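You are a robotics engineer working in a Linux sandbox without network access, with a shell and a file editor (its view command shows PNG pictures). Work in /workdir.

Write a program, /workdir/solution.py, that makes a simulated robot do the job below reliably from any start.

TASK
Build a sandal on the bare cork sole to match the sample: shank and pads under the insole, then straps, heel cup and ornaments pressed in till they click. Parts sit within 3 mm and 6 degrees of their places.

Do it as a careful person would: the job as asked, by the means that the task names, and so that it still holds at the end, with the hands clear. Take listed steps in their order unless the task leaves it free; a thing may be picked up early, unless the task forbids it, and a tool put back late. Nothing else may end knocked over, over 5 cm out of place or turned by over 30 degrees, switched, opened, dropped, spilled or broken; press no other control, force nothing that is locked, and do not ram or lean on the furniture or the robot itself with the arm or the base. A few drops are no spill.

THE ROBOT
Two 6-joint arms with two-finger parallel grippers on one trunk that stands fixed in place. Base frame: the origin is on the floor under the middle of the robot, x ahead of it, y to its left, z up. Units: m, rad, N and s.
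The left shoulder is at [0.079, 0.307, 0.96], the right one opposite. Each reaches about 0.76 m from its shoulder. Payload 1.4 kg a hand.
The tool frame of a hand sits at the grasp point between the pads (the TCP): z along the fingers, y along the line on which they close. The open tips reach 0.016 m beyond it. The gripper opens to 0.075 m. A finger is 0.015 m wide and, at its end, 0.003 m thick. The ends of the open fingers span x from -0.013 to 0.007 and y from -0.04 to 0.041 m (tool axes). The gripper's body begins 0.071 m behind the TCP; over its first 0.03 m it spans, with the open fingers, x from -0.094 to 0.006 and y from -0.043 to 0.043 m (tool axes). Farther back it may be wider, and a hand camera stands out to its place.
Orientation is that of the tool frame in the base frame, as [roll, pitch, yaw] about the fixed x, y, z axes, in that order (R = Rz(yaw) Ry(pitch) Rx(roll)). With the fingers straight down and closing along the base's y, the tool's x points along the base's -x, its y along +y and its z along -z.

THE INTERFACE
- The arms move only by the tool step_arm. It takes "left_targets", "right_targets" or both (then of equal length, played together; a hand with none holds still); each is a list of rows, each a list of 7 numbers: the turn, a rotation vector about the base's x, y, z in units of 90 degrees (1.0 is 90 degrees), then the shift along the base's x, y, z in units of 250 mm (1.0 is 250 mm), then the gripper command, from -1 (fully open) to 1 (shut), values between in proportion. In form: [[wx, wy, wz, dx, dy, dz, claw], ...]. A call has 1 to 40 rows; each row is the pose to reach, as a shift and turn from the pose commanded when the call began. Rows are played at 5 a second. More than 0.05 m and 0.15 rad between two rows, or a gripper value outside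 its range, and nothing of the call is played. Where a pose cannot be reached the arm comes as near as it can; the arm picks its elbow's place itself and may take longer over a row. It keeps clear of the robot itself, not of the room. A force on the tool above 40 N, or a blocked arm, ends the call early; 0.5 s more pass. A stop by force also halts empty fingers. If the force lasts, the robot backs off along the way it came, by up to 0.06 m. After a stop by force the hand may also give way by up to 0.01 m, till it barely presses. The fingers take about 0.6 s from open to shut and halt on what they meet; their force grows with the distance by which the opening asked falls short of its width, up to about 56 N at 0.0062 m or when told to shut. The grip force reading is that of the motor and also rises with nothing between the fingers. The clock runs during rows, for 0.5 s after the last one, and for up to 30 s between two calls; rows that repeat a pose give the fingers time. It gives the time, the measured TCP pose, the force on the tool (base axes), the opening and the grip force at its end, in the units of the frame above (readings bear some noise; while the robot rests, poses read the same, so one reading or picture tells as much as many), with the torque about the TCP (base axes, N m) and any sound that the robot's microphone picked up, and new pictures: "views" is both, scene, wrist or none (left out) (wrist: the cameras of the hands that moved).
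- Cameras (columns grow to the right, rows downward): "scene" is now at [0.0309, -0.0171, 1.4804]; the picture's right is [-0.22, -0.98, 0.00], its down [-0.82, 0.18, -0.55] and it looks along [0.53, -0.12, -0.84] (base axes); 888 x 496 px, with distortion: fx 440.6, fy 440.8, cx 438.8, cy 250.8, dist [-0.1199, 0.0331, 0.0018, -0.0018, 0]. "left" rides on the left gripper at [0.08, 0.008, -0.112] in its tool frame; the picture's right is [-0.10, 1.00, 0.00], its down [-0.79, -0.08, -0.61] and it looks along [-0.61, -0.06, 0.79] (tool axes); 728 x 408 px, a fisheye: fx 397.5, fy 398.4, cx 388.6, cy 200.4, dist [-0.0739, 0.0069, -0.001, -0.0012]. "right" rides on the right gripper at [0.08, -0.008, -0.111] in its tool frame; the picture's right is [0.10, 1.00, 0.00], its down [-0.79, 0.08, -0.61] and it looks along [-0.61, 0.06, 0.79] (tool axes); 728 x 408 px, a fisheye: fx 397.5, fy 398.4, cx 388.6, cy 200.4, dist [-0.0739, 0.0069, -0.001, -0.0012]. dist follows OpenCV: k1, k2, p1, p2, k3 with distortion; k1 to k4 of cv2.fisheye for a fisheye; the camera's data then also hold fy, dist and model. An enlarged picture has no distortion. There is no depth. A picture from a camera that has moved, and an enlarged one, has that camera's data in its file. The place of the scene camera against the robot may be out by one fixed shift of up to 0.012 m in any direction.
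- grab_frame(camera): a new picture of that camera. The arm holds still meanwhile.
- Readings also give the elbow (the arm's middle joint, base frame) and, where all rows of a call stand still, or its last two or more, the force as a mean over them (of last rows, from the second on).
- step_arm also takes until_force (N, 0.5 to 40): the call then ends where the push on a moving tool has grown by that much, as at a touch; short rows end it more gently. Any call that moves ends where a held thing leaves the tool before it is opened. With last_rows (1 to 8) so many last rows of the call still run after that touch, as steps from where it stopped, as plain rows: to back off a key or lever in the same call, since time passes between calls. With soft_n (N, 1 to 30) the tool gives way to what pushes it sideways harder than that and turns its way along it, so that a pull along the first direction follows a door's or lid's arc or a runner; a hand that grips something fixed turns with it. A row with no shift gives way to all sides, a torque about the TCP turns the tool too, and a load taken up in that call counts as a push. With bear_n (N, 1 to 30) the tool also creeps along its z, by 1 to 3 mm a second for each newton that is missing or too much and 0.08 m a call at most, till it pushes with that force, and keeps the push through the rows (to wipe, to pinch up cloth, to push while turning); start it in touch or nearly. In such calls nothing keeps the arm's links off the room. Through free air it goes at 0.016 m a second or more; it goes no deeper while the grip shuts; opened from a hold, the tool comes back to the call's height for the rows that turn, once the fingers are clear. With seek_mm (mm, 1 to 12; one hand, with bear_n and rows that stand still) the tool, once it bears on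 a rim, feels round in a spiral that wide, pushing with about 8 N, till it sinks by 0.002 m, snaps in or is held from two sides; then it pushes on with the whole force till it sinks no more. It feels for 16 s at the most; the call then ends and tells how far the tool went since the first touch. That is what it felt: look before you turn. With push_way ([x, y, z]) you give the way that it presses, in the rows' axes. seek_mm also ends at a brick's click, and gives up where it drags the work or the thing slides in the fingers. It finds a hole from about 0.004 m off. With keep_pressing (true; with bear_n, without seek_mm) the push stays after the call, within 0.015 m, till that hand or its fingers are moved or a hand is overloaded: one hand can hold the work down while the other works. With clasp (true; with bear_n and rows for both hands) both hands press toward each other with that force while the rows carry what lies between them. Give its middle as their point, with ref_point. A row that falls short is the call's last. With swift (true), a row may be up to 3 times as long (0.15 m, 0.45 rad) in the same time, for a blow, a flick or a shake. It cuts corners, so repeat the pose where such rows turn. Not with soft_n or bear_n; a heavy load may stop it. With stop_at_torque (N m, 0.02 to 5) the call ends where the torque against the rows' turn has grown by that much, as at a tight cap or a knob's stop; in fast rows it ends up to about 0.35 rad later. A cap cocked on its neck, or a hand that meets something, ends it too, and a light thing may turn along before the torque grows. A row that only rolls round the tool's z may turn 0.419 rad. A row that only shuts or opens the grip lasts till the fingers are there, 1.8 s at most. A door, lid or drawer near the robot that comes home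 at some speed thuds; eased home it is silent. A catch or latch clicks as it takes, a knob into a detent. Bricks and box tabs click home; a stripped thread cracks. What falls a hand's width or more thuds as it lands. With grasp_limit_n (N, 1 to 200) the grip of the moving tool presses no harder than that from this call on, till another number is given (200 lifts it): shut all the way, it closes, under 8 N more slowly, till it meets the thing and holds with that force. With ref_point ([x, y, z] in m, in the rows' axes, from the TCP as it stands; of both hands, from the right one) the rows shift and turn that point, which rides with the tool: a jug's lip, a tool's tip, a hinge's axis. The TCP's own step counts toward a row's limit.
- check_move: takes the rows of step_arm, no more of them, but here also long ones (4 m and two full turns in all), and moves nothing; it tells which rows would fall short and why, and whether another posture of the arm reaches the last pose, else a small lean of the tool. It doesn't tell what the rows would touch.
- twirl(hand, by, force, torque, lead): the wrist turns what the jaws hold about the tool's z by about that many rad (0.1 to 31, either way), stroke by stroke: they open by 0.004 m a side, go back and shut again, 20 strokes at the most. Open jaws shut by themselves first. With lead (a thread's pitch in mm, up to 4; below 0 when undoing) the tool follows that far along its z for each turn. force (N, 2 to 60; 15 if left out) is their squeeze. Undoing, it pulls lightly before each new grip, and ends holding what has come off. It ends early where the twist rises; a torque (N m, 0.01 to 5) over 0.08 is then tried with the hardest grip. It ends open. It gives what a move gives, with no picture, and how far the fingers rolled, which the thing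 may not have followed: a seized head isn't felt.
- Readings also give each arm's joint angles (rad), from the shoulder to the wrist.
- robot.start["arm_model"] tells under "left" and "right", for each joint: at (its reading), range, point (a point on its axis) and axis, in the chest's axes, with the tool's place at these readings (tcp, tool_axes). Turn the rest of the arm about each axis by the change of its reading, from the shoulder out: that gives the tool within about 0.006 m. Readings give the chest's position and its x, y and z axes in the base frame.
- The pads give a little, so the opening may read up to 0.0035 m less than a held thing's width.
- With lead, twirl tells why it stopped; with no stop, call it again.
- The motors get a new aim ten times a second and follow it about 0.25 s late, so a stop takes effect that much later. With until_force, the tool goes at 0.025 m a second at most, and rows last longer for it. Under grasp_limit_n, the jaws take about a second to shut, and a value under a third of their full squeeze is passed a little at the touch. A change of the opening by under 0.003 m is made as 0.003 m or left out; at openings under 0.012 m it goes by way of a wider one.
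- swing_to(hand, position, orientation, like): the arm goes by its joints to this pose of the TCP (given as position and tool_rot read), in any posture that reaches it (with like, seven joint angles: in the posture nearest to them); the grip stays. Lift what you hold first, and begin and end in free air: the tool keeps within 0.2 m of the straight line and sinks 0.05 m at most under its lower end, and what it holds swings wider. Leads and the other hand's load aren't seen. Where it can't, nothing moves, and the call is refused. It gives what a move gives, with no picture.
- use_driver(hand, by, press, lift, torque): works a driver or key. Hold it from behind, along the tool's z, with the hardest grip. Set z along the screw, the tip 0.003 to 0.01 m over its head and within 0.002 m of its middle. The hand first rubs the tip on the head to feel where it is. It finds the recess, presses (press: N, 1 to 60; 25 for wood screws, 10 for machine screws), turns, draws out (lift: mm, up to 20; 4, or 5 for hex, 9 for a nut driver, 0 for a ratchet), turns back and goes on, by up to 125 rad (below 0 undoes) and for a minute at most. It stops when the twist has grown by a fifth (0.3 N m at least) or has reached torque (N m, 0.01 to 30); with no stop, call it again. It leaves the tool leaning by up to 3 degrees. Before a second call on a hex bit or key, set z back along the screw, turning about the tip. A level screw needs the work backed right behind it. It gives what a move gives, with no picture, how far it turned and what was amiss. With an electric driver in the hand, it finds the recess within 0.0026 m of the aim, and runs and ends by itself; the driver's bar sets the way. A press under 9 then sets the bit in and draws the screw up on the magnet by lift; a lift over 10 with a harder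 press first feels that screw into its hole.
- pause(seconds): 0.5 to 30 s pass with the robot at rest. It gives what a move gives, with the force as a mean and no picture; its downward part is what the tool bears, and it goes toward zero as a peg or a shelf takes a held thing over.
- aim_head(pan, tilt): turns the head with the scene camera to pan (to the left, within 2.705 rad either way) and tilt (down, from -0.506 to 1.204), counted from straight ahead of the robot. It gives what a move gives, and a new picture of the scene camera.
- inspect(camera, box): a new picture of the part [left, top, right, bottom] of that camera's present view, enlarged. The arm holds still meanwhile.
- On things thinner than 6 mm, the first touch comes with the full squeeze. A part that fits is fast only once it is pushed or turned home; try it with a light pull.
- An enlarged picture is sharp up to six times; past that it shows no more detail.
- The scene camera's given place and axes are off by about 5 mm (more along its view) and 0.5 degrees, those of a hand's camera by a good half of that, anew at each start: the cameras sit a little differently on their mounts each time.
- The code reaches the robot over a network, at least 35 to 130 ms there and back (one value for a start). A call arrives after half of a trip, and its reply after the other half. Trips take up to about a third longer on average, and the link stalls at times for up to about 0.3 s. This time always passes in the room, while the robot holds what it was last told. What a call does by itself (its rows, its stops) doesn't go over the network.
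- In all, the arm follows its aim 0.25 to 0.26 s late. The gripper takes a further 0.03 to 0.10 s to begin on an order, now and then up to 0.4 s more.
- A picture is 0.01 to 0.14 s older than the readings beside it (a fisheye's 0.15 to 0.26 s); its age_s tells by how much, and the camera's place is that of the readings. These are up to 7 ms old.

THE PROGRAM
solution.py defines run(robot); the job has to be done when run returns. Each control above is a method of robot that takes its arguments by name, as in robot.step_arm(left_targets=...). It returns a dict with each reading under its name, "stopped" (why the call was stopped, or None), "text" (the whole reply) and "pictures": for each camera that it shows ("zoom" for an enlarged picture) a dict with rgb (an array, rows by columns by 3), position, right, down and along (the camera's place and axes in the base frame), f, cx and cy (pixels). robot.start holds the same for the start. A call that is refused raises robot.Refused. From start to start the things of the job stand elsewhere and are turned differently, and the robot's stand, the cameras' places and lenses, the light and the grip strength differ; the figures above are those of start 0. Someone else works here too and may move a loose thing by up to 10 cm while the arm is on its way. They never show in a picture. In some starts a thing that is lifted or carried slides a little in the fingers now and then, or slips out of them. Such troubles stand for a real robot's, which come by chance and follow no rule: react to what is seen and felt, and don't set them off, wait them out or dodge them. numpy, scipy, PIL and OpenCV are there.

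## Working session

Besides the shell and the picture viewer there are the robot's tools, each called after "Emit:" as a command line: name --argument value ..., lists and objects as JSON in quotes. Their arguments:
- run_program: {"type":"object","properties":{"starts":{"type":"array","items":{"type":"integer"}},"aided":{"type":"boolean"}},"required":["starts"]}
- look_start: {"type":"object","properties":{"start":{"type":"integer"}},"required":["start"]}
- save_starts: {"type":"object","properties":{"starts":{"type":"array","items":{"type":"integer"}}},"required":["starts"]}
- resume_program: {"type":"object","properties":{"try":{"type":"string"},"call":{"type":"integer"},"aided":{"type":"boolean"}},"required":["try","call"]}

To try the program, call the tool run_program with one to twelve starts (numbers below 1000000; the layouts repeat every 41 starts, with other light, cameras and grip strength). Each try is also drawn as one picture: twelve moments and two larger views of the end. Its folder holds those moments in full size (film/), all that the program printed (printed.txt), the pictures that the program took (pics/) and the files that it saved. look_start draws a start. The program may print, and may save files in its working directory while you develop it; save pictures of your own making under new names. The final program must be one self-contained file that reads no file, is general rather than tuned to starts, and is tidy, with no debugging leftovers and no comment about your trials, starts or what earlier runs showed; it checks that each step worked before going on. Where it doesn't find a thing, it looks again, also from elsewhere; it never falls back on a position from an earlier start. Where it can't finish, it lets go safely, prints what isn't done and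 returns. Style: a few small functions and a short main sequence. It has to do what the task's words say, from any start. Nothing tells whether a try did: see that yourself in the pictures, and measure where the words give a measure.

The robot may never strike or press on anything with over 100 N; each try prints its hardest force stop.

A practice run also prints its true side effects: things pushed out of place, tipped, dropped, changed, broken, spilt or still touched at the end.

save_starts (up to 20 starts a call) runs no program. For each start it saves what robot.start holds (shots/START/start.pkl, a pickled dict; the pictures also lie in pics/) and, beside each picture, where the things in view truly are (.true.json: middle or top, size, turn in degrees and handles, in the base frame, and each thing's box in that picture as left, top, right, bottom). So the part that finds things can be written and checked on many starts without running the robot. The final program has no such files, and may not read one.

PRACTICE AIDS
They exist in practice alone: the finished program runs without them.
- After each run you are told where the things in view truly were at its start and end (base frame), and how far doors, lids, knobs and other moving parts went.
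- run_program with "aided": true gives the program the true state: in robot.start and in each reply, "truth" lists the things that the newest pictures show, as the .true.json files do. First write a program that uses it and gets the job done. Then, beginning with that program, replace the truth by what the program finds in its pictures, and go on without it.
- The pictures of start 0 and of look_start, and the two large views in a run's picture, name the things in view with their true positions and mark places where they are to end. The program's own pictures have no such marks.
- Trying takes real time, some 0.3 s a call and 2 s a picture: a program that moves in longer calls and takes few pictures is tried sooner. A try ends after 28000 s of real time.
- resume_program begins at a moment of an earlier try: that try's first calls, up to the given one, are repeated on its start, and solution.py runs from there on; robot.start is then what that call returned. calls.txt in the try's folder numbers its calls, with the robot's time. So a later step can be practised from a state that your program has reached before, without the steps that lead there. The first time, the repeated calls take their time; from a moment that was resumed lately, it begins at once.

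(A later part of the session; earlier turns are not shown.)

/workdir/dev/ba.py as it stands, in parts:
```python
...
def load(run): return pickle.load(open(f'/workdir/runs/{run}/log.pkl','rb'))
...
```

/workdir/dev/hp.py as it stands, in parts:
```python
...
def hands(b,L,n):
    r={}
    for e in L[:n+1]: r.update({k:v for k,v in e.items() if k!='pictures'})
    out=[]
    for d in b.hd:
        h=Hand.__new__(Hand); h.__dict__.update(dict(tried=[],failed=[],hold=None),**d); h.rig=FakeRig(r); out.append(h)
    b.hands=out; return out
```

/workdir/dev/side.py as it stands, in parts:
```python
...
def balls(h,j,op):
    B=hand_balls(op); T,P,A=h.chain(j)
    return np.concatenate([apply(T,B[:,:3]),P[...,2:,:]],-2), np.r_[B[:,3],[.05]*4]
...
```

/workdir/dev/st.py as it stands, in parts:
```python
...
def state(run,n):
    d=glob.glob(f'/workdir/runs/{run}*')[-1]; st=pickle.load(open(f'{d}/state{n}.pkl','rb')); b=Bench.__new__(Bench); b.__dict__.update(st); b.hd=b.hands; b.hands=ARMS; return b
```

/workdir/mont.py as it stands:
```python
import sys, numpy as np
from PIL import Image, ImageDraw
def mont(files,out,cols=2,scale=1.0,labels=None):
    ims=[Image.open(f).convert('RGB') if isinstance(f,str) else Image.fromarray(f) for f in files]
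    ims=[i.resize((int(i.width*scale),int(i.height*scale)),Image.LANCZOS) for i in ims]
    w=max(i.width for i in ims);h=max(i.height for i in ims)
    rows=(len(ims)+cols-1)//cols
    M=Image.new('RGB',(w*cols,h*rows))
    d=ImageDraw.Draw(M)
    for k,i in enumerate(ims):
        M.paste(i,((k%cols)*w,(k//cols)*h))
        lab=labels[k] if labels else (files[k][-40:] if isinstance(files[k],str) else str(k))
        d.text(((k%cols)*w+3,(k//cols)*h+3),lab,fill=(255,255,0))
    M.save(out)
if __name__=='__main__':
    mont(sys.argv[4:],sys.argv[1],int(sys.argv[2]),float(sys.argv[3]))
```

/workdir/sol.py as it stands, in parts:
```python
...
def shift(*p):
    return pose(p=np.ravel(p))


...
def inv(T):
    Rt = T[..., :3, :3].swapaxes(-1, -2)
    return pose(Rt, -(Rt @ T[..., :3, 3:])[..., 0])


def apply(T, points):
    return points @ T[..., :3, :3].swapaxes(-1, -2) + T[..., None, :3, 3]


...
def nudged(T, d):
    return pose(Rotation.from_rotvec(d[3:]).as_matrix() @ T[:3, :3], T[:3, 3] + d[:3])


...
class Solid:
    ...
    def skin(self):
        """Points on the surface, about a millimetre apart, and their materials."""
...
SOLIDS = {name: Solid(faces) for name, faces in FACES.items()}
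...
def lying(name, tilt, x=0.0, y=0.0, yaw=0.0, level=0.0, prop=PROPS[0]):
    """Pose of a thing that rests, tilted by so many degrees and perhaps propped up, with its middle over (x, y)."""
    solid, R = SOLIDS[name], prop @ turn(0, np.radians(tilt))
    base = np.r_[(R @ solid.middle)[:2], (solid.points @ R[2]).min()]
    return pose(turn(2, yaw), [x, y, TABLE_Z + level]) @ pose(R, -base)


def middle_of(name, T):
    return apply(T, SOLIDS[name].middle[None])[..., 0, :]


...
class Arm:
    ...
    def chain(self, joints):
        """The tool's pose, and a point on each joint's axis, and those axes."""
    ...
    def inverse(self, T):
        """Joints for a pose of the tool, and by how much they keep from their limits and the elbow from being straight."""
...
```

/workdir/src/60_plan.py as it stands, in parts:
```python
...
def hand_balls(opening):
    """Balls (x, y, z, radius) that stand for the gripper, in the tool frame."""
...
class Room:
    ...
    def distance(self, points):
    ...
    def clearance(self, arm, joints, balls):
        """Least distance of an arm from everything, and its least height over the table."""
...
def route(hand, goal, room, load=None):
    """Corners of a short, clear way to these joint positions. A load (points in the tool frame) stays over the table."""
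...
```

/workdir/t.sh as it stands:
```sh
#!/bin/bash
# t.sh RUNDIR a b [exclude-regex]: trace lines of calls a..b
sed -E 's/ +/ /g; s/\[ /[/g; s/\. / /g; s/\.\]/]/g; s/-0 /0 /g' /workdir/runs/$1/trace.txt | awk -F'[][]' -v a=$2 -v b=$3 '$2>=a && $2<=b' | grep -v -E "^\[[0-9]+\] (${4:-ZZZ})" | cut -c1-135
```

Emit:
resume_program --try "055_start9" --call 300 --aided true

```text
start 9: the program ran to its end; ended at 580 s after 4 calls; force stops 0; side effects: none; picture: runs/056_start9/film.png
truly, at the start (base frame, m): cork sole middle [0.533, 0.033, 0.757], turned -177.0 degrees; shoe shank middle [0.507, 0.289, 0.755], turned 157.0 degrees; heel pad middle [0.678, 0.275, 0.744], turned 119.0 degrees; forefoot pad middle [0.605, 0.254, 0.744], turned -142.0 degrees; leather insole middle [0.409, 0.303, 0.756], turned 175.0 degrees; heel cup middle [0.402, -0.129, 0.763], turned -131.0 degrees; toe strap middle [0.423, 0.111, 0.749], turned 119.0 degrees; wide strap middle [0.569, -0.191, 0.757], turned 9.0 degrees; instep strap middle [0.435, -0.354, 0.753], turned 64.0 degrees; small dome stud middle [0.539, -0.245, 0.747], turned 114.0 degrees; sandal buckle middle [0.643, -0.371, 0.762], turned 141.0 degrees; large dome stud middle [0.49, -0.165, 0.747], turned 4.0 degrees; insole rest middle [0.41, 0.304, 0.747], turned -95.0 degrees; shank block middle [0.507, 0.289, 0.746], turned -113.0 degrees; finished sandal middle [0.662, 0.008, 0.795], turned -176.0 degrees; sample sign middle [0.69, -0.205, 0.765], turned -90.0 degrees
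truly, at the end (base frame, m): cork sole middle [0.531, 0.034, 0.757], turned -178.0 degrees; shoe shank middle [0.531, 0.051, 0.768], turned 2.0 degrees; heel pad middle [0.528, 0.124, 0.766], turned 138.0 degrees; forefoot pad middle [0.532, -0.02, 0.766], turned -177.0 degrees; leather insole middle [0.53, 0.034, 0.773], turned -177.0 degrees; heel cup middle [0.402, -0.129, 0.763], turned -131.0 degrees; toe strap middle [0.531, -0.04, 0.782], turned 3.0 degrees; wide strap middle [0.533, 0.004, 0.791], turned 3.0 degrees; instep strap middle [0.435, -0.354, 0.753], turned 64.0 degrees; small dome stud middle [0.539, -0.245, 0.747], turned 114.0 degrees; sandal buckle middle [0.643, -0.371, 0.762], turned 141.0 degrees; large dome stud middle [0.49, -0.165, 0.747], turned 4.0 degrees; finished sandal middle [0.662, 0.008, 0.795], turned -176.0 degrees; sample sign middle [0.69, -0.205, 0.765], turned -90.0 degrees; shank block middle [0.507, 0.289, 0.746], turned -113.0 degrees; insole rest middle [0.41, 0.304, 0.747], turned -95.0 degrees
start 576.2 [0.5235, -0.0063, 0.8271] [-3.115, 0.544, 3.131] [-1.1, 1.0, 4.5] [0.628, 0.942, 0.0, 1.098, 0.63, 1.854, 0.543] 0.0335 30.6 stopped in row 5 (left hand): the arm was blocked; the commanded pose is now the measured one
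swung 577.0 [0.5238, -0.006, 0.8281] [-3.115, 0.546, 3.133] [-0.4, 0.0, 1.1] [0.628, 0.941, 0.0, 1.096, 0.63, 1.855, 0.543] 0.0335 30.8 None
tool_rot: [-3.1, 0.187, 2.009]
right_ft_force: [-0.1, -1.0, -0.6]
right_moment: [0.04, 0.01, -0.03]
right_width: 0.0182
right_finger_force: 0.1
right_joint angles: [-1.11, -0.555, 0.0, 1.986, 1.525, 1.616, 0.023]
right_elbow: [0.0069, -0.1931, 1.1839]
chest position: [-0.0001, 0.0001, 0.9601]
chest axes: [[1.0, 0.0, 0.0], [0.0, 1.0, 0.0], [0.0, 0.0, 1.0]]
head pan, tilt: [0.0, 1.0]
stops so far: 1
open 578.0 [0.5243, -0.0067, 0.8282] [-3.112, 0.548, 3.135] [0.8, -1.2, -1.0] [0.628, 0.941, 0.0, 1.096, 0.627, 1.855, 0.545] 0.0445 0.1 None
up 579.2 [0.5213, -0.0042, 0.8288] [-3.124, 0.534, 3.13] [-1.3, 1.0, -0.7] [0.628, 0.939, 0.0, 1.093, 0.651, 1.855, 0.545] 0.0445 0.0 None
swung 580.0 [0.5207, -0.0045, 0.8288] [-3.124, 0.534, 3.128] [1.8, -1.3, -0.2] [0.628, 0.939, 0.0, 1.091, 0.653, 1.854, 0.545] 0.0445 0.1 None
t_tool_rot: [-3.1, 0.187, 2.009]
right_ft_force: [0.4, 0.2, -0.7]
right_moment: [-0.04, 0.03, 0.03]
right_width: 0.0182
right_finger_force: 0.0
right_joint angles: [-1.11, -0.555, 0.0, 1.986, 1.525, 1.616, 0.023]
right_elbow: [0.0069, -0.1931, 1.1839]
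chest position: [-0.0001, 0.0001, 0.9601]
chest axes: [[1.0, 0.0, 0.0], [0.0, 1.0, 0.0], [0.0, 0.0, 1.0]]
head pan, tilt: [0.0, 1.0]
stops so far: 1
```

```bash
cd /workdir; python3 - <<'E'
import sys,pickle; sys.path[:0]=['.','dev']
L=pickle.load(open('runs/055_start0/log.pkl','rb')); last=None
for n,e in enumerate(L):
    for t in e.get('truth') or []:
        if 'small' in t['name']:
            k=(t['centre'],t['yaw'],t['tilt'])
            if k!=last and n<604: print(n,e['call'],k)
            last=k
E
ls runs/055_start0/f05[5-9]*; python3 mont.py v/m.png 3 0.55 runs/055_start0/f0552_small* runs/055_start0/f0554_small* runs/055_start0/f0571_small* runs/055_start0/f0573_small* runs/055_start0/f0581_hold* runs/055_start0/f0587_hold*
```

```text
0 start ([0.449, -0.228, 0.747], 29.0, 0)
553 step_arm ([0.429, -0.182, 0.747], 18.0, 178)
554 inspect ([0.429, -0.182, 0.747], 18.0, 180)
579 step_arm ([0.428, -0.181, 0.747], 18.0, 179)
580 step_arm ([0.429, -0.18, 0.773], 19.0, 179)
582 step_arm ([0.563, -0.211, 0.822], -56.0, 179)
584 step_arm ([0.565, -0.219, 0.814], -56.0, 178)
586 step_arm ([0.566, -0.218, 0.814], -56.0, 178)
588 step_arm ([0.564, -0.219, 0.807], -56.0, 178)
589 step_arm ([0.564, -0.219, 0.807], -56.0, 179)
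597 step_arm ([0.565, -0.218, 0.807], -56.0, 179)
599 step_arm ([0.566, -0.217, 0.807], -55.0, 160)
602 step_arm ([0.565, -0.215, 0.807], -52.0, 163)
runs/055_start0/f0552_small_stud.jpg
runs/055_start0/f0552_sole.jpg
runs/055_start0/f0554_small_stud.jpg
runs/055_start0/f0557_large_stud.jpg
runs/055_start0/f0557_sole.jpg
runs/055_start0/f0571_small_stud.jpg
runs/055_start0/f0571_sole.jpg
runs/055_start0/f0573_small_stud.jpg
runs/055_start0/f0581_hold_small_stud.jpg
runs/055_start0/f0583_carrier.jpg
runs/055_start0/f0583_hold_small_stud.jpg
runs/055_start0/f0583_sole.jpg
runs/055_start0/f0585_carrier.jpg
runs/055_start0/f0585_hold_small_stud.jpg
runs/055_start0/f0585_sole.jpg
runs/055_start0/f0587_carrier.jpg
runs/055_start0/f0587_hold_small_stud.jpg
runs/055_start0/f0587_sole.jpg
runs/055_start0/f0590_carrier.jpg
runs/055_start0/f0590_sole.jpg
```

View /workdir/v/m.png

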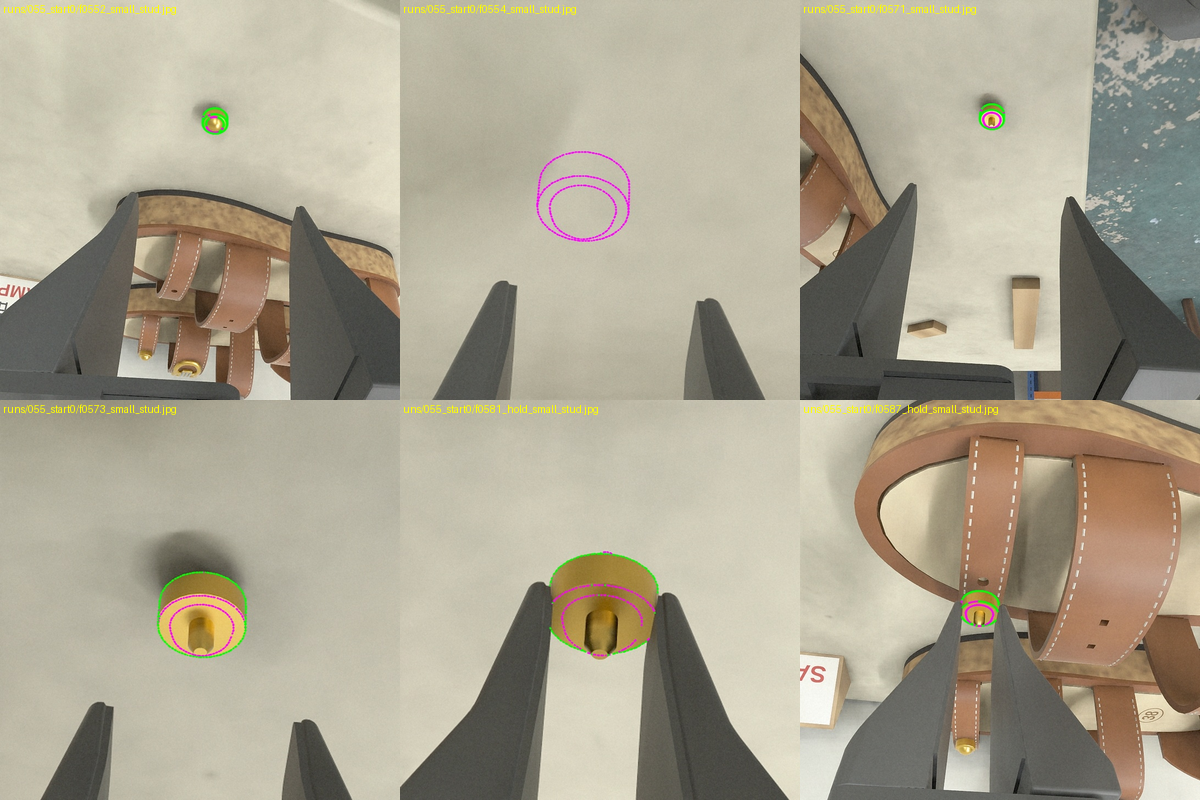

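```bash
cd /workdir; cat > dev/moves.py <<'E'
import sys,pickle,glob,numpy as np
for d in sorted(sum((glob.glob(f'/workdir/runs/{p}*') for p in sys.argv[1:]),[])):
    try: L=pickle.load(open(d+'/log.pkl','rb'))
    except Exception: continue
    last={}; pos={}; out=[]
    for n,e in enumerate(L):
        for s in ('left','right'):
            if s+'_position' in e: pos[s]=(np.array(e[s+'_position']),e[s+'_width'],e[s+'_finger_force'])
        if e.get('stopped') and 'left the tool' in e['stopped']: out.append(f'[{n}] SLIP')
        for t in e.get('truth') or []:
            if t['name'] in last:
                o,m=last[t['name']]; c=np.array(t['centre']); dd=np.linalg.norm(c-o['centre'])
                near=min(np.linalg.norm(p[0]-c) for p in pos.values()); held=any(p[2]>5 and np.linalg.norm(p[0]-c)<.08 for p in pos.values())
                if dd>.02 and not held: out.append(f"[{m}-{n}] {t['name']} by {((c-o['centre'])*1e3).round()} tilt {o['tilt']}->{t['tilt']} yaw {o['yaw']}->{t['yaw']} hand {near*1e3:.0f}")
            last[t['name']]=(t,n)
    print(d.split('/')[-1],len(L),*out[:5],sep=' | ')
E
python3 dev/moves.py 043 047 048 051 052 055
```

```text
043_start0 | 178
043_start2 | 598
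047_start3 | 142 | [61] SLIP | [60-61] shoe shank by [  5. -61. -54.] tilt 7->15 yaw -43.0->-8.0 hand 28
048_start4 | 350 | [165-166] toe strap by [57.  1.  0.] tilt 90->90 yaw 89.0->85.0 hand 62
051_start4 | 204
051_start5 | 704 | [380] SLIP | [379-380] wide strap by [-106. -247.  -53.] tilt 6->0 yaw 180.0->159.0 hand 205
051_start6 | 363 | [225-226] toe strap by [23. -6. -9.] tilt 6->90 yaw 80.0->81.0 hand 84
051_start7 | 158
052_start0 | 298 | [224-225] leather insole by [   14.  -400. -1025.] tilt 28->180 yaw 25.0->27.0 hand 1099
052_start1 | 570 | [459-460] sandal buckle by [ -2. -22. -22.] tilt 128->154 yaw 179.0->178.0 hand 69
052_start10 | 361 | [266-267] toe strap by [   0.   -6. -151.] tilt 50->0 yaw -163.0->-169.0 hand 162
052_start4 | 710 | [194-195] toe strap by [-60. -77.   0.] tilt 90->90 yaw 89.0->88.0 hand 130 | [259-260] toe strap by [ 9. 22. -9.] tilt 6->90 yaw 159.0->159.0 hand 58 | [672-673] small dome stud by [-135.   69.  -59.] tilt 6->79 yaw -51.0->46.0 hand 167 | [673-674] small dome stud by [  13. -166.    0.] tilt 79->90 yaw 46.0->-81.0 hand 178
052_start6 | 743 | [277-278] instep strap by [-15.  41. -26.] tilt 7->90 yaw -159.0->-160.0 hand 73
052_start7 | 313 | [221-222] toe strap by [  0.  23. -10.] tilt 7->90 yaw 180.0->179.0 hand 54 | [270-271] toe strap by [ 106.  -80. -962.] tilt 49->113 yaw -37.0->-1.0 hand 986 | [271-272] toe strap by [210. -49. -55.] tilt 113->90 yaw -1.0->0.0 hand 1115
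052_start8 | 598 | [140] SLIP | [139-140] forefoot pad by [-66. -27. -23.] tilt 1->0 yaw 156.0->165.0 hand 203 | [179] SLIP | [178-179] forefoot pad by [  2. -11. -27.] tilt 0->180 yaw 100.0->39.0 hand 114
052_start9 | 272 | [160] SLIP | [172] SLIP | [184-185] leather insole by [-20.  -1.  -8.] tilt 14->0 yaw 180.0->179.0 hand 43 | [201] SLIP
055_start0 | 709 | [552-553] small dome stud by [-20.  46.   0.] tilt 0->178 yaw 29.0->18.0 hand 66
055_start1 | 274 | [191] SLIP
055_start10 | 749
055_start2 | 550 | [237-238] toe strap by [  8. -21. -13.] tilt 7->90 yaw 16.0->17.0 hand 56
055_start4 | 667 | [458-459] sandal buckle by [-16.  34. -16.] tilt 0->16 yaw -157.0->-159.0 hand 269
055_start7 | 954
055_start8 | 586
055_start9 | 865
```

```bash
cd /workdir; ./t.sh 055_start1 176 232 'sole|sample|sign|stand|heel|toe|wide|inst|small|large' | head -40; ./t.sh 055_start4 452 462 | head -30; python3 mont.py v/m.png 3 0.55 runs/055_start1/f0218_insole* runs/055_start1/f0222_insole* runs/055_start4/f0612_buckle* runs/055_start4/f0628_buckle*
```

```text
[177] home 0.5202907328891583
[177] part forefoot pad r q 0.88 n 386 [-3.7 0 5.2 0.9 0.8 0.3]
[177] unseated 1.7882256469862479
[177] BUILT forefoot pad TRUE [0.4 0.1 -0.6] yaw 1.0 tilt 0
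[177] CHECKPOINT forefoot pad t 343.8 wall 351
[182] insole l q 0.96 n 466 [-0.5 3.8 -1.4 0.3 0.2 -0.6]
[184] insole l q 0.93 n 463 [0.6 -1.8 -0.9 -0.1 -0.1 0 ]
[186] felt insole [-0.9 -0.7 -0.9] [-0.9, 0.3, 0.9]
[189] at grasp [-0.8 0.2 -1 1.6 3.3 -0.1]
[190] gripped insole 28.0 64.49660418069843 13.1
[191] TROUBLE it slipped out of the fingers
[198] scan [35 20.2 74 ] {}
[212] scan [37.5 23 74 ] {}
[215] scan [37.5 4.6 74 ] {'insole': array([374., 193., 756])}
[218] insole l q 0.34 n 442 [1.2 -6.7 -2 0.2 0 -1.8]
[218] TROUBLE the insole is not where it was
[220] scan [37.4 19.3 74 ] {'insole': array([374., 193., 753])}
[222] insole l q 0.40 n 468 [1.5 14.6 -0.7 -0.1 0.1 1.1]
[222] TROUBLE the insole is not where it was
[224] scan [37.4 19.3 74 ] {'insole': array([374., 194., 753])}
[226] insole l q 0.40 n 467 [1.3 10.6 -0.3 -0.1 0.1 0 ]
[226] TROUBLE the insole is not where it was
[228] scan [37.4 19.4 74 ] {'insole': array([375., 195., 753])}
[231] insole l q 0.45 n 486 [-2.2 -4 -1.5 -0.4 0.1 -0.2]
[231] TROUBLE the insole is not where it was
[453] instep strap r q 0.82 n 397 [0.7 -0.4 1.2 0 -0.4 0.4]
[454] at grasp [-2.4 0.6 -5.6 -1.5 15 -2.2]
[455] at grasp [1.4 0.3 -0.9 -3.2 -8.3 2.9]
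[456] gripped instep strap 2.5 3.704805565209877 31.2
[458] hold instep strap r q 0.57 n 524 [0.5 3.6 1.4 0.9 -1.3 2.2]
[461] hold instep strap r q 0.87 n 502 [0.7 0.4 3 1.1 0.8 0.1]
[462] put down [5.1 1.1 -0.1 12.7 -12.5 -8.3]
```

View /workdir/v/m.png

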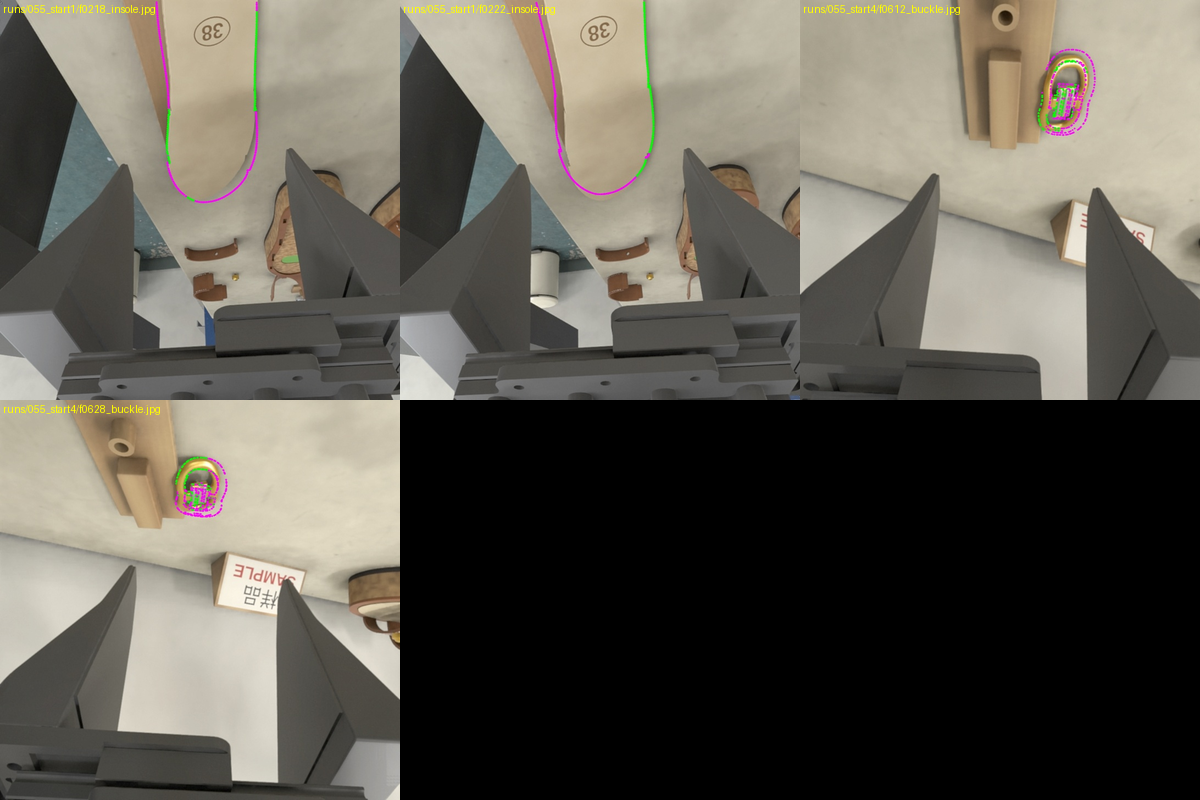

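```bash
cd /workdir; cat > dev/tr.py <<'E'
import sys,pickle
run,name,a,b=sys.argv[1],sys.argv[2],int(sys.argv[3]),int(sys.argv[4])
L=pickle.load(open(f'/workdir/runs/{run}/log.pkl','rb')); last=None
for n,e in enumerate(L[:b+1]):
    if n<a or e['call']=='inspect': continue
    t=[(t['centre'],t['yaw'],t['tilt']) for t in e.get('truth') or [] if name in t['name'] and 'rest' not in t['name'] and 'block' not in t['name']]
    s='left' if 'left_targets' in e['args'] or e['args'].get('hand')=='left' else 'right'
    print(n,s[0],*t,'|',e.get(s+'_position'),e.get(s+'_tool_rot'),e.get(s+'_width'),e.get(s+'_finger_force'),e.get(s+'_ft_force'),e.get('heard',''),(e.get('stopped') or '')[:50])
E
python3 dev/tr.py 055_start1 insole 183 193; python3 dev/tr.py 055_start4 buckle 456 462; grep -h "gripped insole" runs/05[125]*/trace.txt | cut -c1-50 | tr '\n' ';'; python3 mont.py v/m.png 2 0.7 runs/055_start1/f0182_insole* runs/055_start1/f0184_insole*
```

```text
183 l ([0.344, 0.203, 0.756], 174.0, 0) | [0.3468, 0.2396, 0.8005] [-3.098, 0.354, 1.531] 0.0742 0.0 [1.3, -0.2, 0.1]  
185 l ([0.344, 0.203, 0.756], 174.0, 0) | [0.344, 0.2266, 0.7795] [-3.089, 0.351, 1.531] 0.0442 0.1 [2.8, 0.0, -2.1]  
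186 l ([0.352, 0.202, 0.756], 172.0, 0) | [0.3447, 0.2263, 0.7732] [-3.094, 0.35, 1.529] 0.0 0.0 [-0.9, 0.3, 0.9]  
187 l ([0.352, 0.202, 0.756], 172.0, 0) | [0.3446, 0.2274, 0.7796] [-3.095, 0.345, 1.529] 0.0 1.8 [-1.8, 0.0, -0.5]  
188 l ([0.352, 0.202, 0.756], 172.0, 0) | [0.3447, 0.2272, 0.7797] [-3.095, 0.345, 1.527] 0.0742 0.1 [-0.4, -0.7, 0.1]  
189 l ([0.353, 0.202, 0.758], 172.0, 17) | [0.3463, 0.2264, 0.7656] [-3.1, 0.349, 1.527] 0.0742 0.0 [-0.4, 0.7, 0.1]  
190 l ([0.365, 0.199, 0.764], 176.0, 37) | [0.3541, 0.2232, 0.7739] [-3.136, 0.361, 1.497] 0.028 13.1 [-3.3, 1.3, 7.2]  
191 l ([0.373, 0.199, 0.753], 172.0, 17) | [0.3466, 0.2281, 0.7919] [-3.096, 0.347, 1.534] 0.0 0.4 [-1.6, 0.5, -0.5]  stopped in row 5 (left hand): the held thing left 
192 l ([0.373, 0.199, 0.753], 172.0, 17) | [0.3463, 0.2278, 0.7919] [-3.096, 0.347, 1.533] 0.0 0.3 [-0.6, 0.8, -0.4]  
193 l ([0.373, 0.199, 0.753], 172.0, 17) | [0.3463, 0.2277, 0.7919] [-3.096, 0.347, 1.533] 0.0 0.4 [0.6, 1.0, -0.5]  
456 r ([0.548, -0.251, 0.762], -157.0, 0) | [0.6154, -0.2759, 0.7669] [-2.752, 0.819, -1.491] 0.0025 31.2 [0.9, -0.2, -0.2]  
457 r ([0.548, -0.251, 0.762], -157.0, 0) | [0.616, -0.2762, 0.7851] [-2.763, 0.815, -1.492] 0.0025 31.5 [-0.4, -0.3, -0.3]  
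459 r ([0.532, -0.217, 0.746], -159.0, 16) | [0.392, -0.0791, 0.9296] [2.628, -0.658, 2.768] 0.0025 31.1 [2.9, -0.3, -0.9]  
460 r ([0.532, -0.217, 0.746], -159.0, 16) | [0.3633, -0.0578, 0.809] [3.011, -0.819, 2.342] 0.0025 31.4 [0.6, -0.6, -0.4]  
462 r ([0.532, -0.217, 0.746], -159.0, 16) | [0.3686, -0.0566, 0.7861] [2.995, -0.789, 2.342] 0.0025 30.9 [2.1, 0.5, 0.4]  
[166] gripped insole 62.4 64.07130789779622 17.1;[142] gripped insole 62.9 64.49660418069843 15.8;[190] gripped insole 63.2 64.75896860296956 16.1;[143] gripped insole 62.79999999999999 64.07130789;[191] gripped insole 63.2 64.49660418069843 17.2;[171] gripped insole 64.10000000000001 66.68829374;[141] gripped insole 62.9 64.49660418069843 15.8;[169] gripped insole 63.4 64.49660418069843 17.4;[234] gripped insole 63.9 64.07130789779622 16.0;[185] gripped insole 0.0 63.15260510326603 0.0;[220] gripped insole 0.0 63.15260510326603 0.0;[236] gripped insole 0.0 63.15260510326603 46.0;[250] gripped insole 0.0 63.15260510326603 34.8;[264] gripped insole 0.0 63.15260510326603 13.3;[200] gripped insole 63.8 65.34210419329686 16.7;[190] gripped insole 28.0 64.49660418069843 13.1;[198] gripped insole 63.3 64.49660418069843 16.4;[201] gripped insole 64.19999999999999 66.95753165;[256] gripped insole 63.2 64.49660418069843 16.8;[174] gripped insole 63.0 64.49660418069843 17.8;
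```

View /workdir/v/m.png

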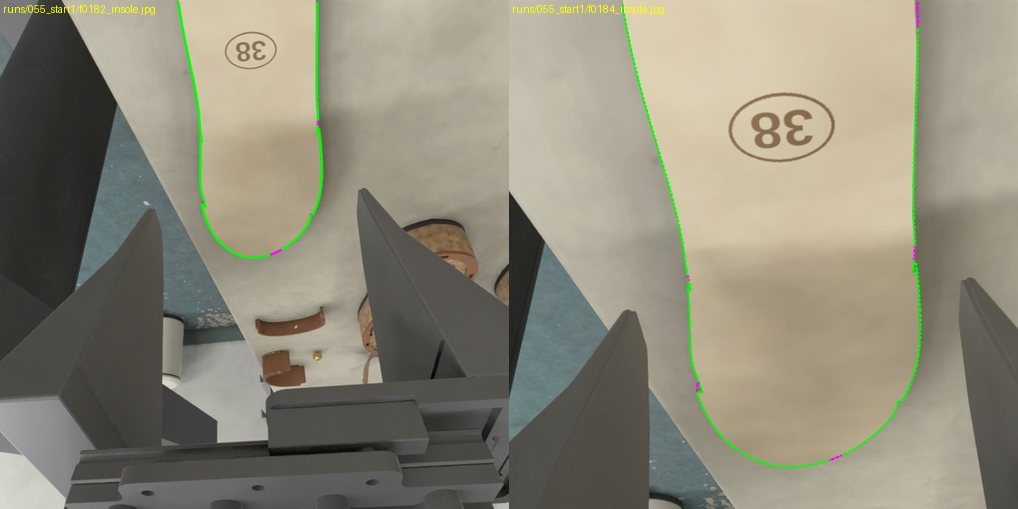

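```bash
cd /workdir; cat dev/st.py dev/hp.py; cat > /tmp/a.py <<'E'
import sys,pickle; sys.path[:0]=['/workdir','/workdir/dev']
from unwrap import *
np.set_printoptions(precision=1,suppress=True,linewidth=200)
F,L=load('055_start4')
f=[f for f in F if f[0]==458][0]; T,tool=f[3],f[5]; hold=inv(tool)@T
rows=np.array(L[459]['args']['right_targets'])
B=apply(lying('buckle',0,.548,-.251,np.radians(-157),.018),SOLIDS['buckle'].skin[0][::5])
print([ (t['centre'],t['yaw'],t['tilt']) for t in L[458]['truth'] if 'instep' in t['name']], middle_of('instep strap',T)*1e3)
for r in rows:
    X=nudged(tool,np.r_[r[3:6]*.25,r[:3]*np.pi/2]); P=apply(X@hold,SOLIDS['instep strap'].skin[0][::20]); H=apply(X,hand_balls(3)[:,:3])
    print(X[:3,3]*1e3,'strap-buckle',np.linalg.norm(P[:,None]-B,axis=-1).min().round(4)*1e3,'hand',(np.linalg.norm(H[:,None]-B,axis=-1).min(1)-hand_balls(3)[:,3]).min().round(4)*1e3,'low',P[:,2].min().round(4))
E
python3 /tmp/a.py; grep -n "buckle\|stand" runs/055_start4/trace.txt | awk -F'[][]' '$2<460' | tail -5 | cut -c1-150
```

```text
import sys,pickle,glob; sys.path[:0]=['/workdir','/workdir/dev']
from sol import *
np.set_printoptions(precision=3,suppress=True,linewidth=200)
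class A(Arm):
    failed=()
    def __init__(s,side): super().__init__(side); s.joints=TUCKED.copy()
ARMS=[A('left'),A('right')]
def state(run,n):
    d=glob.glob(f'/workdir/runs/{run}*')[-1]; st=pickle.load(open(f'{d}/state{n}.pkl','rb')); b=Bench.__new__(Bench); b.__dict__.update(st); b.hd=b.hands; b.hands=ARMS; return b
# offline helper: a Hand-like object from a logged reading
from st import *
from unwrap import load,rgb
class FakeRig:
    def __init__(s,r): s.readings=r; s.snaps=0
def hands(b,L,n):
    r={}
    for e in L[:n+1]: r.update({k:v for k,v in e.items() if k!='pictures'})
    out=[]
    for d in b.hd:
        h=Hand.__new__(Hand); h.__dict__.update(dict(tried=[],failed=[],hold=None),**d); h.rig=FakeRig(r); out.append(h)
    b.hands=out; return out
[([0.645, -0.289, 0.781], -20.0, 94)] [ 664.  -270.5  778.3]
[ 613.6 -253.9  790.1] strap-buckle 43.9 hand 39.699999999999996 low 0.7566
[ 601.1 -242.3  793.1] strap-buckle 27.3 hand 31.6 low 0.7584
[ 588.3 -230.9  796.9] strap-buckle 9.6 hand 28.5 low 0.7602
[ 575.4 -219.6  801.5] strap-buckle 2.8 hand 32.300000000000004 low 0.759
[ 562.3 -208.4  806.8] strap-buckle 1.5 hand 39.9 low 0.757
[ 549.2 -197.4  812.9] strap-buckle 1.9 hand 50.5 low 0.7559
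[ 536.3 -186.6  819.7] strap-buckle 1.2 hand 63.0 low 0.7563
[ 523.4 -176.   827. ] strap-buckle 19.0 hand 75.39999999999999 low 0.7581
[ 510.9 -165.6  835. ] strap-buckle 37.1 hand 88.4 low 0.7614
[ 498.6 -155.5  843.4] strap-buckle 53.8 hand 98.7 low 0.7662
[ 486.7 -145.5  852.2] strap-buckle 70.1 hand 110.39999999999999 low 0.7724
[ 475.1 -135.8  861.3] strap-buckle 86.9 hand 122.30000000000001 low 0.7801
[ 464.  -126.3  870.6] strap-buckle 104.1 hand 129.70000000000002 low 0.788
[ 453.4 -117.   880.1] strap-buckle 122.80000000000001 hand 131.20000000000002 low 0.7971
[ 443.2 -108.   889.6] strap-buckle 142.6 hand 134.3 low 0.8074
[433.5 -99.2 899. ] strap-buckle 162.8 hand 138.9 low 0.8188
[424.2 -90.7 908.3] strap-buckle 183.4 hand 145.1 low 0.831
[415.3 -82.5 917.4] strap-buckle 204.4 hand 152.79999999999998 low 0.8441
[406.8 -74.5 926.1] strap-buckle 225.6 hand 161.8 low 0.8579
[398.6 -66.9 934.5] strap-buckle 246.79999999999998 hand 172.5 low 0.8721
20:[51] buckle r q 0.61 n 376 [ 7.7 -3.8 -0.3  0.   0.3  2. ]
25:[53] buckle r q 0.00 n 0 [0. 0. 0. 0. 0. 0.]
32:[55] buckle r q 0.64 n 381 [11.  -0.3 -1.5  0.2  0.1  2.9]
224:[263] buckle r q 0.00 n 0 [0. 0. 0. 0. 0. 0.]
389:[451] buckle r q 0.41 n 301 [12.2 -5.9 -2.1 -0.2  0.2 -4. ]
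```

```bash
cd /workdir; ls runs/055_start4/state*; ./t.sh 055_start4 20 56 'aim|hold' | head -30;  ./t.sh 055_start4 440 453 | head -20; python3 mont.py v/m.png 3 0.55 runs/055_start4/f0451_buckle* runs/055_start4/f0451_inst* runs/055_start4/f0453_inst* runs/055_start4/f0458_hold* runs/055_start4/f0055_buckle* runs/055_start4/f0055_stand*
```

```text
runs/055_start4/state127.pkl
runs/055_start4/state191.pkl
runs/055_start4/state258.pkl
runs/055_start4/state332.pkl
runs/055_start4/state446.pkl
runs/055_start4/state46.pkl
runs/055_start4/state511.pkl
runs/055_start4/state564.pkl
runs/055_start4/state607.pkl
runs/055_start4/state96.pkl
[21] calibration l q 0.92 n 507 [4 1.9 1.7 0.2 -0.5 0.2]
[23] calibration l q 0.90 n 613 [0.1 -0.5 1.7 -0.4 0.5 0 ]
[25] calibration l q 0.92 n 684 [0.5 -0.5 -0.3 0.2 -0.1 0 ]
[27] calibration l q 0.96 n 610 [-0.6 -1.2 0.5 -0.1 -0.2 0.1]
[29] calibration l q 0.95 n 683 [0.3 0.7 -0.9 0 -0.4 0.4]
[34] calibration r q 0.93 n 683 [2.2 -29.3 -7.8 -4.2 2.2 2.9]
[37] calibration r q 0.92 n 641 [-7.9 13.4 -4.1 0.3 1.4 0.7]
[39] calibration r q 0.90 n 669 [-5.5 5.5 -0.7 0.5 0.3 0.3]
[42] calibration r q 0.86 n 636 [7.2 -5.7 -1.8 0.1 -0.6 -0.4]
[44] calibration r q 0.88 n 600 [-5 -2.3 -3.4 0.3 -0.2 0.2]
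[46] calibration r q 0.76 n 648 [6 0.1 -1.7 0.4 -0.1 -0.1]
[46] residuals [1.2 1 0.8 0.8 0.5 0.9]
[46] sole [6.6 12.5 0 ] sample [5.7 13.3 -0.6] insole [1.7 9.1 0 ] heel p [-0.9 10 0.5] forefo [1.9 10.6 0.5] buckle [2.5 15.1 0.3] sha
[46] CHECKPOINT calibrated t 113.2 wall 158
[48] sign r q 0.32 n 431 [15.4 -15.5 0.4 -0.5 -0.2 1.6]
[48] toe strap r q 0.82 n 201 [5.8 -8.3 -0.6 0.2 -0.2 2.2]
[48] scan [37.2 -33.2 74 ] {'large stud': array([412., -234., 748])}
[51] sign r q 0.29 n 489 [10.2 -4.6 0.1 -0.4 0.6 1.3]
[51] buckle r q 0.61 n 376 [7.7 -3.8 -0.3 0 0.3 2 ]
[51] instep strap r q 0.80 n 424 [5.9 1.9 -4.3 -0.2 -0.1 1.7]
[51] large stud r q 0.99 n 394 [0.6 0.4 0.3 0 0.1 -0.7]
[51] scan [57.2 -33.2 74 ] {}
[53] sign r q 0.64 n 264 [8 -1.1 0.1 0 0 1.7]
[53] buckle r q 0.00 n 0 [0 0 0 0 0 0]
[53] toe strap r q 0.85 n 449 [-2.5 3.8 -2.5 -0.1 0.1 -0.6]
[53] heel cup r q 0.92 n 405 [-0.4 1.4 -2.8 -0.5 1.6 3.4]
[53] small stud r q 0.70 n 380 [1.6 -2.1 -0.5 0 0 -0.1]
[53] large stud r q 0.95 n 418 [-2.4 4.5 0.7 0 -0.1 -0.2]
[53] scan [37.2 -14.8 74 ] {}
[55] sign r q 0.48 n 186 [9.7 -11.3 0.3 0 0 1.8]
[440] pressed 12 [-0.8 0.6 0.1 0.2 0.3 0.1] [0.3, -0.2, 10.8] 0 TRUE [-1.1 0.1 0.9] yaw 0.0 tilt 0
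[441] pressed 19 [-1.7 -0.3 -1.2 0.2 0.3 0 ] [-0.7, 0.5, 17.6] 0 TRUE [-1.1 0.1 0.9] yaw 0.0 tilt 0
[442] pressed 24 [-1 0.4 -2.9 0.3 0.2 0.1] [-0.9, 0.7, 21.3] 1 TRUE [-0.1 0.1 -0.1] yaw 0.0 tilt 0
[446] BUILT wide strap TRUE [-0.1 0.1 -0.1] yaw 0.0 tilt 0
[446] CHECKPOINT wide strap t 869.7 wall 870
[451] instep strap r q 0.90 n 347 [0.1 0.8 -4 -0.6 0 -1 ]
[451] buckle r q 0.41 n 301 [12.2 -5.9 -2.1 -0.2 0.2 -4 ]
[453] instep strap r q 0.82 n 397 [0.7 -0.4 1.2 0 -0.4 0.4]Traceback (most recent call last):
  File "/workdir/mont.py", line 16, in <module>
    mont(sys.argv[4:],sys.argv[1],int(sys.argv[2]),float(sys.argv[3]))
    ~~~~^^^^^^^^^^^^^^^^^^^^^^^^^^^^^^^^^^^^^^^^^^^^^^^^^^^^^^^^^^^^^^
  File "/workdir/mont.py", line 4, in mont
    ims=[Image.open(f).convert('RGB') if isinstance(f,str) else Image.fromarray(f) for f in files]
         ~~~~~~~~~~^^^
    fp = builtins.open(filename, "rb")
FileNotFoundError: [Errno 2] No such file or directory: 'runs/055_start4/f0055_stand*'
```

View /workdir/v/m.png

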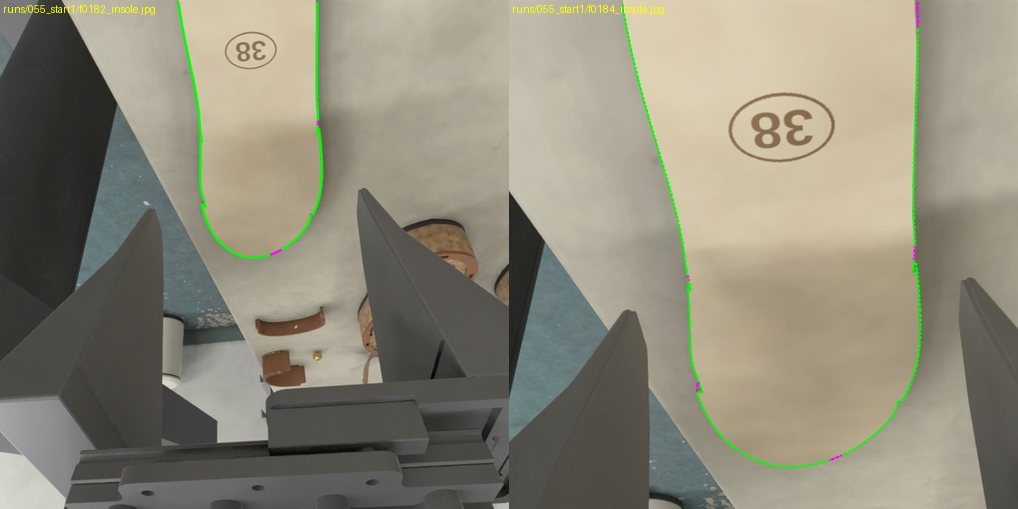

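```bash
cd /workdir; cat > /tmp/a.py <<'E'
import sys,pickle; sys.path[:0]=['/workdir','/workdir/dev']
from hp import *
np.set_printoptions(precision=1,suppress=True,linewidth=200)
F,L=load('055_start4'); b=state('055_start4',446); hs=hands(b,L,458); h=hs[1]
print({n:middle_of(n,T)*1e3 for n,T in b.poses.items()})
f=[f for f in F if f[0]==458][0]; T,tool=f[3],f[5]; hold=inv(tool)@T
room=b.room('instep strap'); load=apply(hold,few(SOLIDS['instep strap'].skin[0])); balls=np.r_[hand_balls(2),np.c_[load,np.zeros(len(load))]]
print('joints',h.joints*57,[ (h.inverse(shift(0,0,z)@h.tool)[1]).round(2) for z in (0,.03,.06,.1,.15)])
for r in np.array(L[459]['args']['right_targets'])[:12]:
    X=nudged(tool,np.r_[r[3:6]*.25,r[:3]*np.pi/2]); j=h.inverse(X)[0]; print(j*57,np.ravel(room.clearance(h,j[None],balls))*1e3)
E
python3 /tmp/a.py
```

```text
{'sole': array([473.7, 133.9, 757.1]), 'sample': array([595.7, 131.3, 794.4]), 'rest': array([361.7, 401.7, 747. ]), 'sign': array([ 500.5, -257.9,  765. ]), 'buckle': array([ 550.5, -235.9,  762.3]), 'block': array([532.8, 377.5, 746. ]), 'instep strap': array([ 663.7, -264. ,  753. ]), 'heel cup': array([507.6, -59.8, 764.3]), 'small stud': array([425.4, -48.2, 747.2]), 'large stud': array([ 412.7, -228.5,  747.2])}
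joints [ -5.7  59.8  66.1  30.5  46.2 -79.7] [np.float64(0.65), np.float64(0.62), np.float64(0.58), np.float64(0.48), np.float64(0.28)]
[ -4.6  59.   66.3  32.8  46.  -73.6] [-6.2 16.9]
[ -3.6  58.3  66.4  35.2  45.8 -67.5] [ 7.6 19.4]
[ -2.5  57.5  66.5  37.6  45.7 -61.4] [12.1 20.1]
[ -1.5  56.8  66.6  40.   45.5 -55.3] [ 5.4 19.3]
[ -0.4  56.1  66.7  42.4  45.4 -49.3] [ 6.4 17.4]
[  0.6  55.4  66.7  44.8  45.2 -43.2] [ 0.6 16.5]
[  1.6  54.7  66.8  47.2  45.1 -37.2] [-1.  17.1]
[  2.7  54.   66.8  49.7  45.  -31.1] [ 9.1 19.1]
[  3.7  53.3  66.8  52.1  44.9 -25.1] [28.5 21.9]
[  4.7  52.7  66.9  54.5  44.8 -19. ] [48.7 26. ]
[  5.8  52.   66.9  56.9  44.8 -13. ] [54.4 31.4]
[ 6.8 51.3 67.  59.3 44.7 -7. ] [61.5 38.3]
```

```bash
cd /workdir; cat >> /tmp/a.py <<'E'
goal=hands(b,L,460)[1].joints; h=hands(b,L,458)[1]
h.opening=0
print(np.array(route(h,goal,room,load))*57)
for z in (0,.01,.02,.03,.045,.06,.1,.15):
    j=h.inverse(shift(0,0,z)@h.tool)[0]; T_,P,A=h.chain(j[None]); c=apply(T_,balls[:,:3])[0]; d=room.distance(c)-balls[:,3]
    print(z,np.ravel(room.clearance(h,j[None],balls))*1e3,c[d.argmin()]*1e3,d.argmin(),len(hand_balls(2)))
print(room.table)
E
python3 /tmp/a.py | tail -14
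```

```text
[  5.8  52.   66.9  56.9  44.8 -13. ] [54.4 31.4]
[ 6.8 51.3 67.  59.3 44.7 -7. ] [61.5 38.3]
[[18.3 39.2 76.1 78.1 43.4 61.7]
 [18.3 53.9 86.6 52.8 43.4 61.7]]
0 [-18.5  15.7] [ 710.5 -247.4  782.3] 123 119
0.01 [-18.5  25.7] [ 710.5 -247.4  792.3] 123 119
0.02 [-18.5  35.7] [ 710.5 -247.4  802.3] 123 119
0.03 [-18.5  45.7] [ 710.5 -247.4  812.3] 123 119
0.045 [-18.5  60.7] [ 710.5 -247.4  827.3] 123 119
0.06 [-18.5  75.7] [ 710.5 -247.4  842.3] 123 119
0.1 [-18.5 115.7] [ 710.5 -247.4  882.3] 123 119
0.15 [-18.5 165.7] [ 710.5 -247.4  932.3] 123 119
[[ 0.3 -0.5]
 [ 0.7  0.7]]
```

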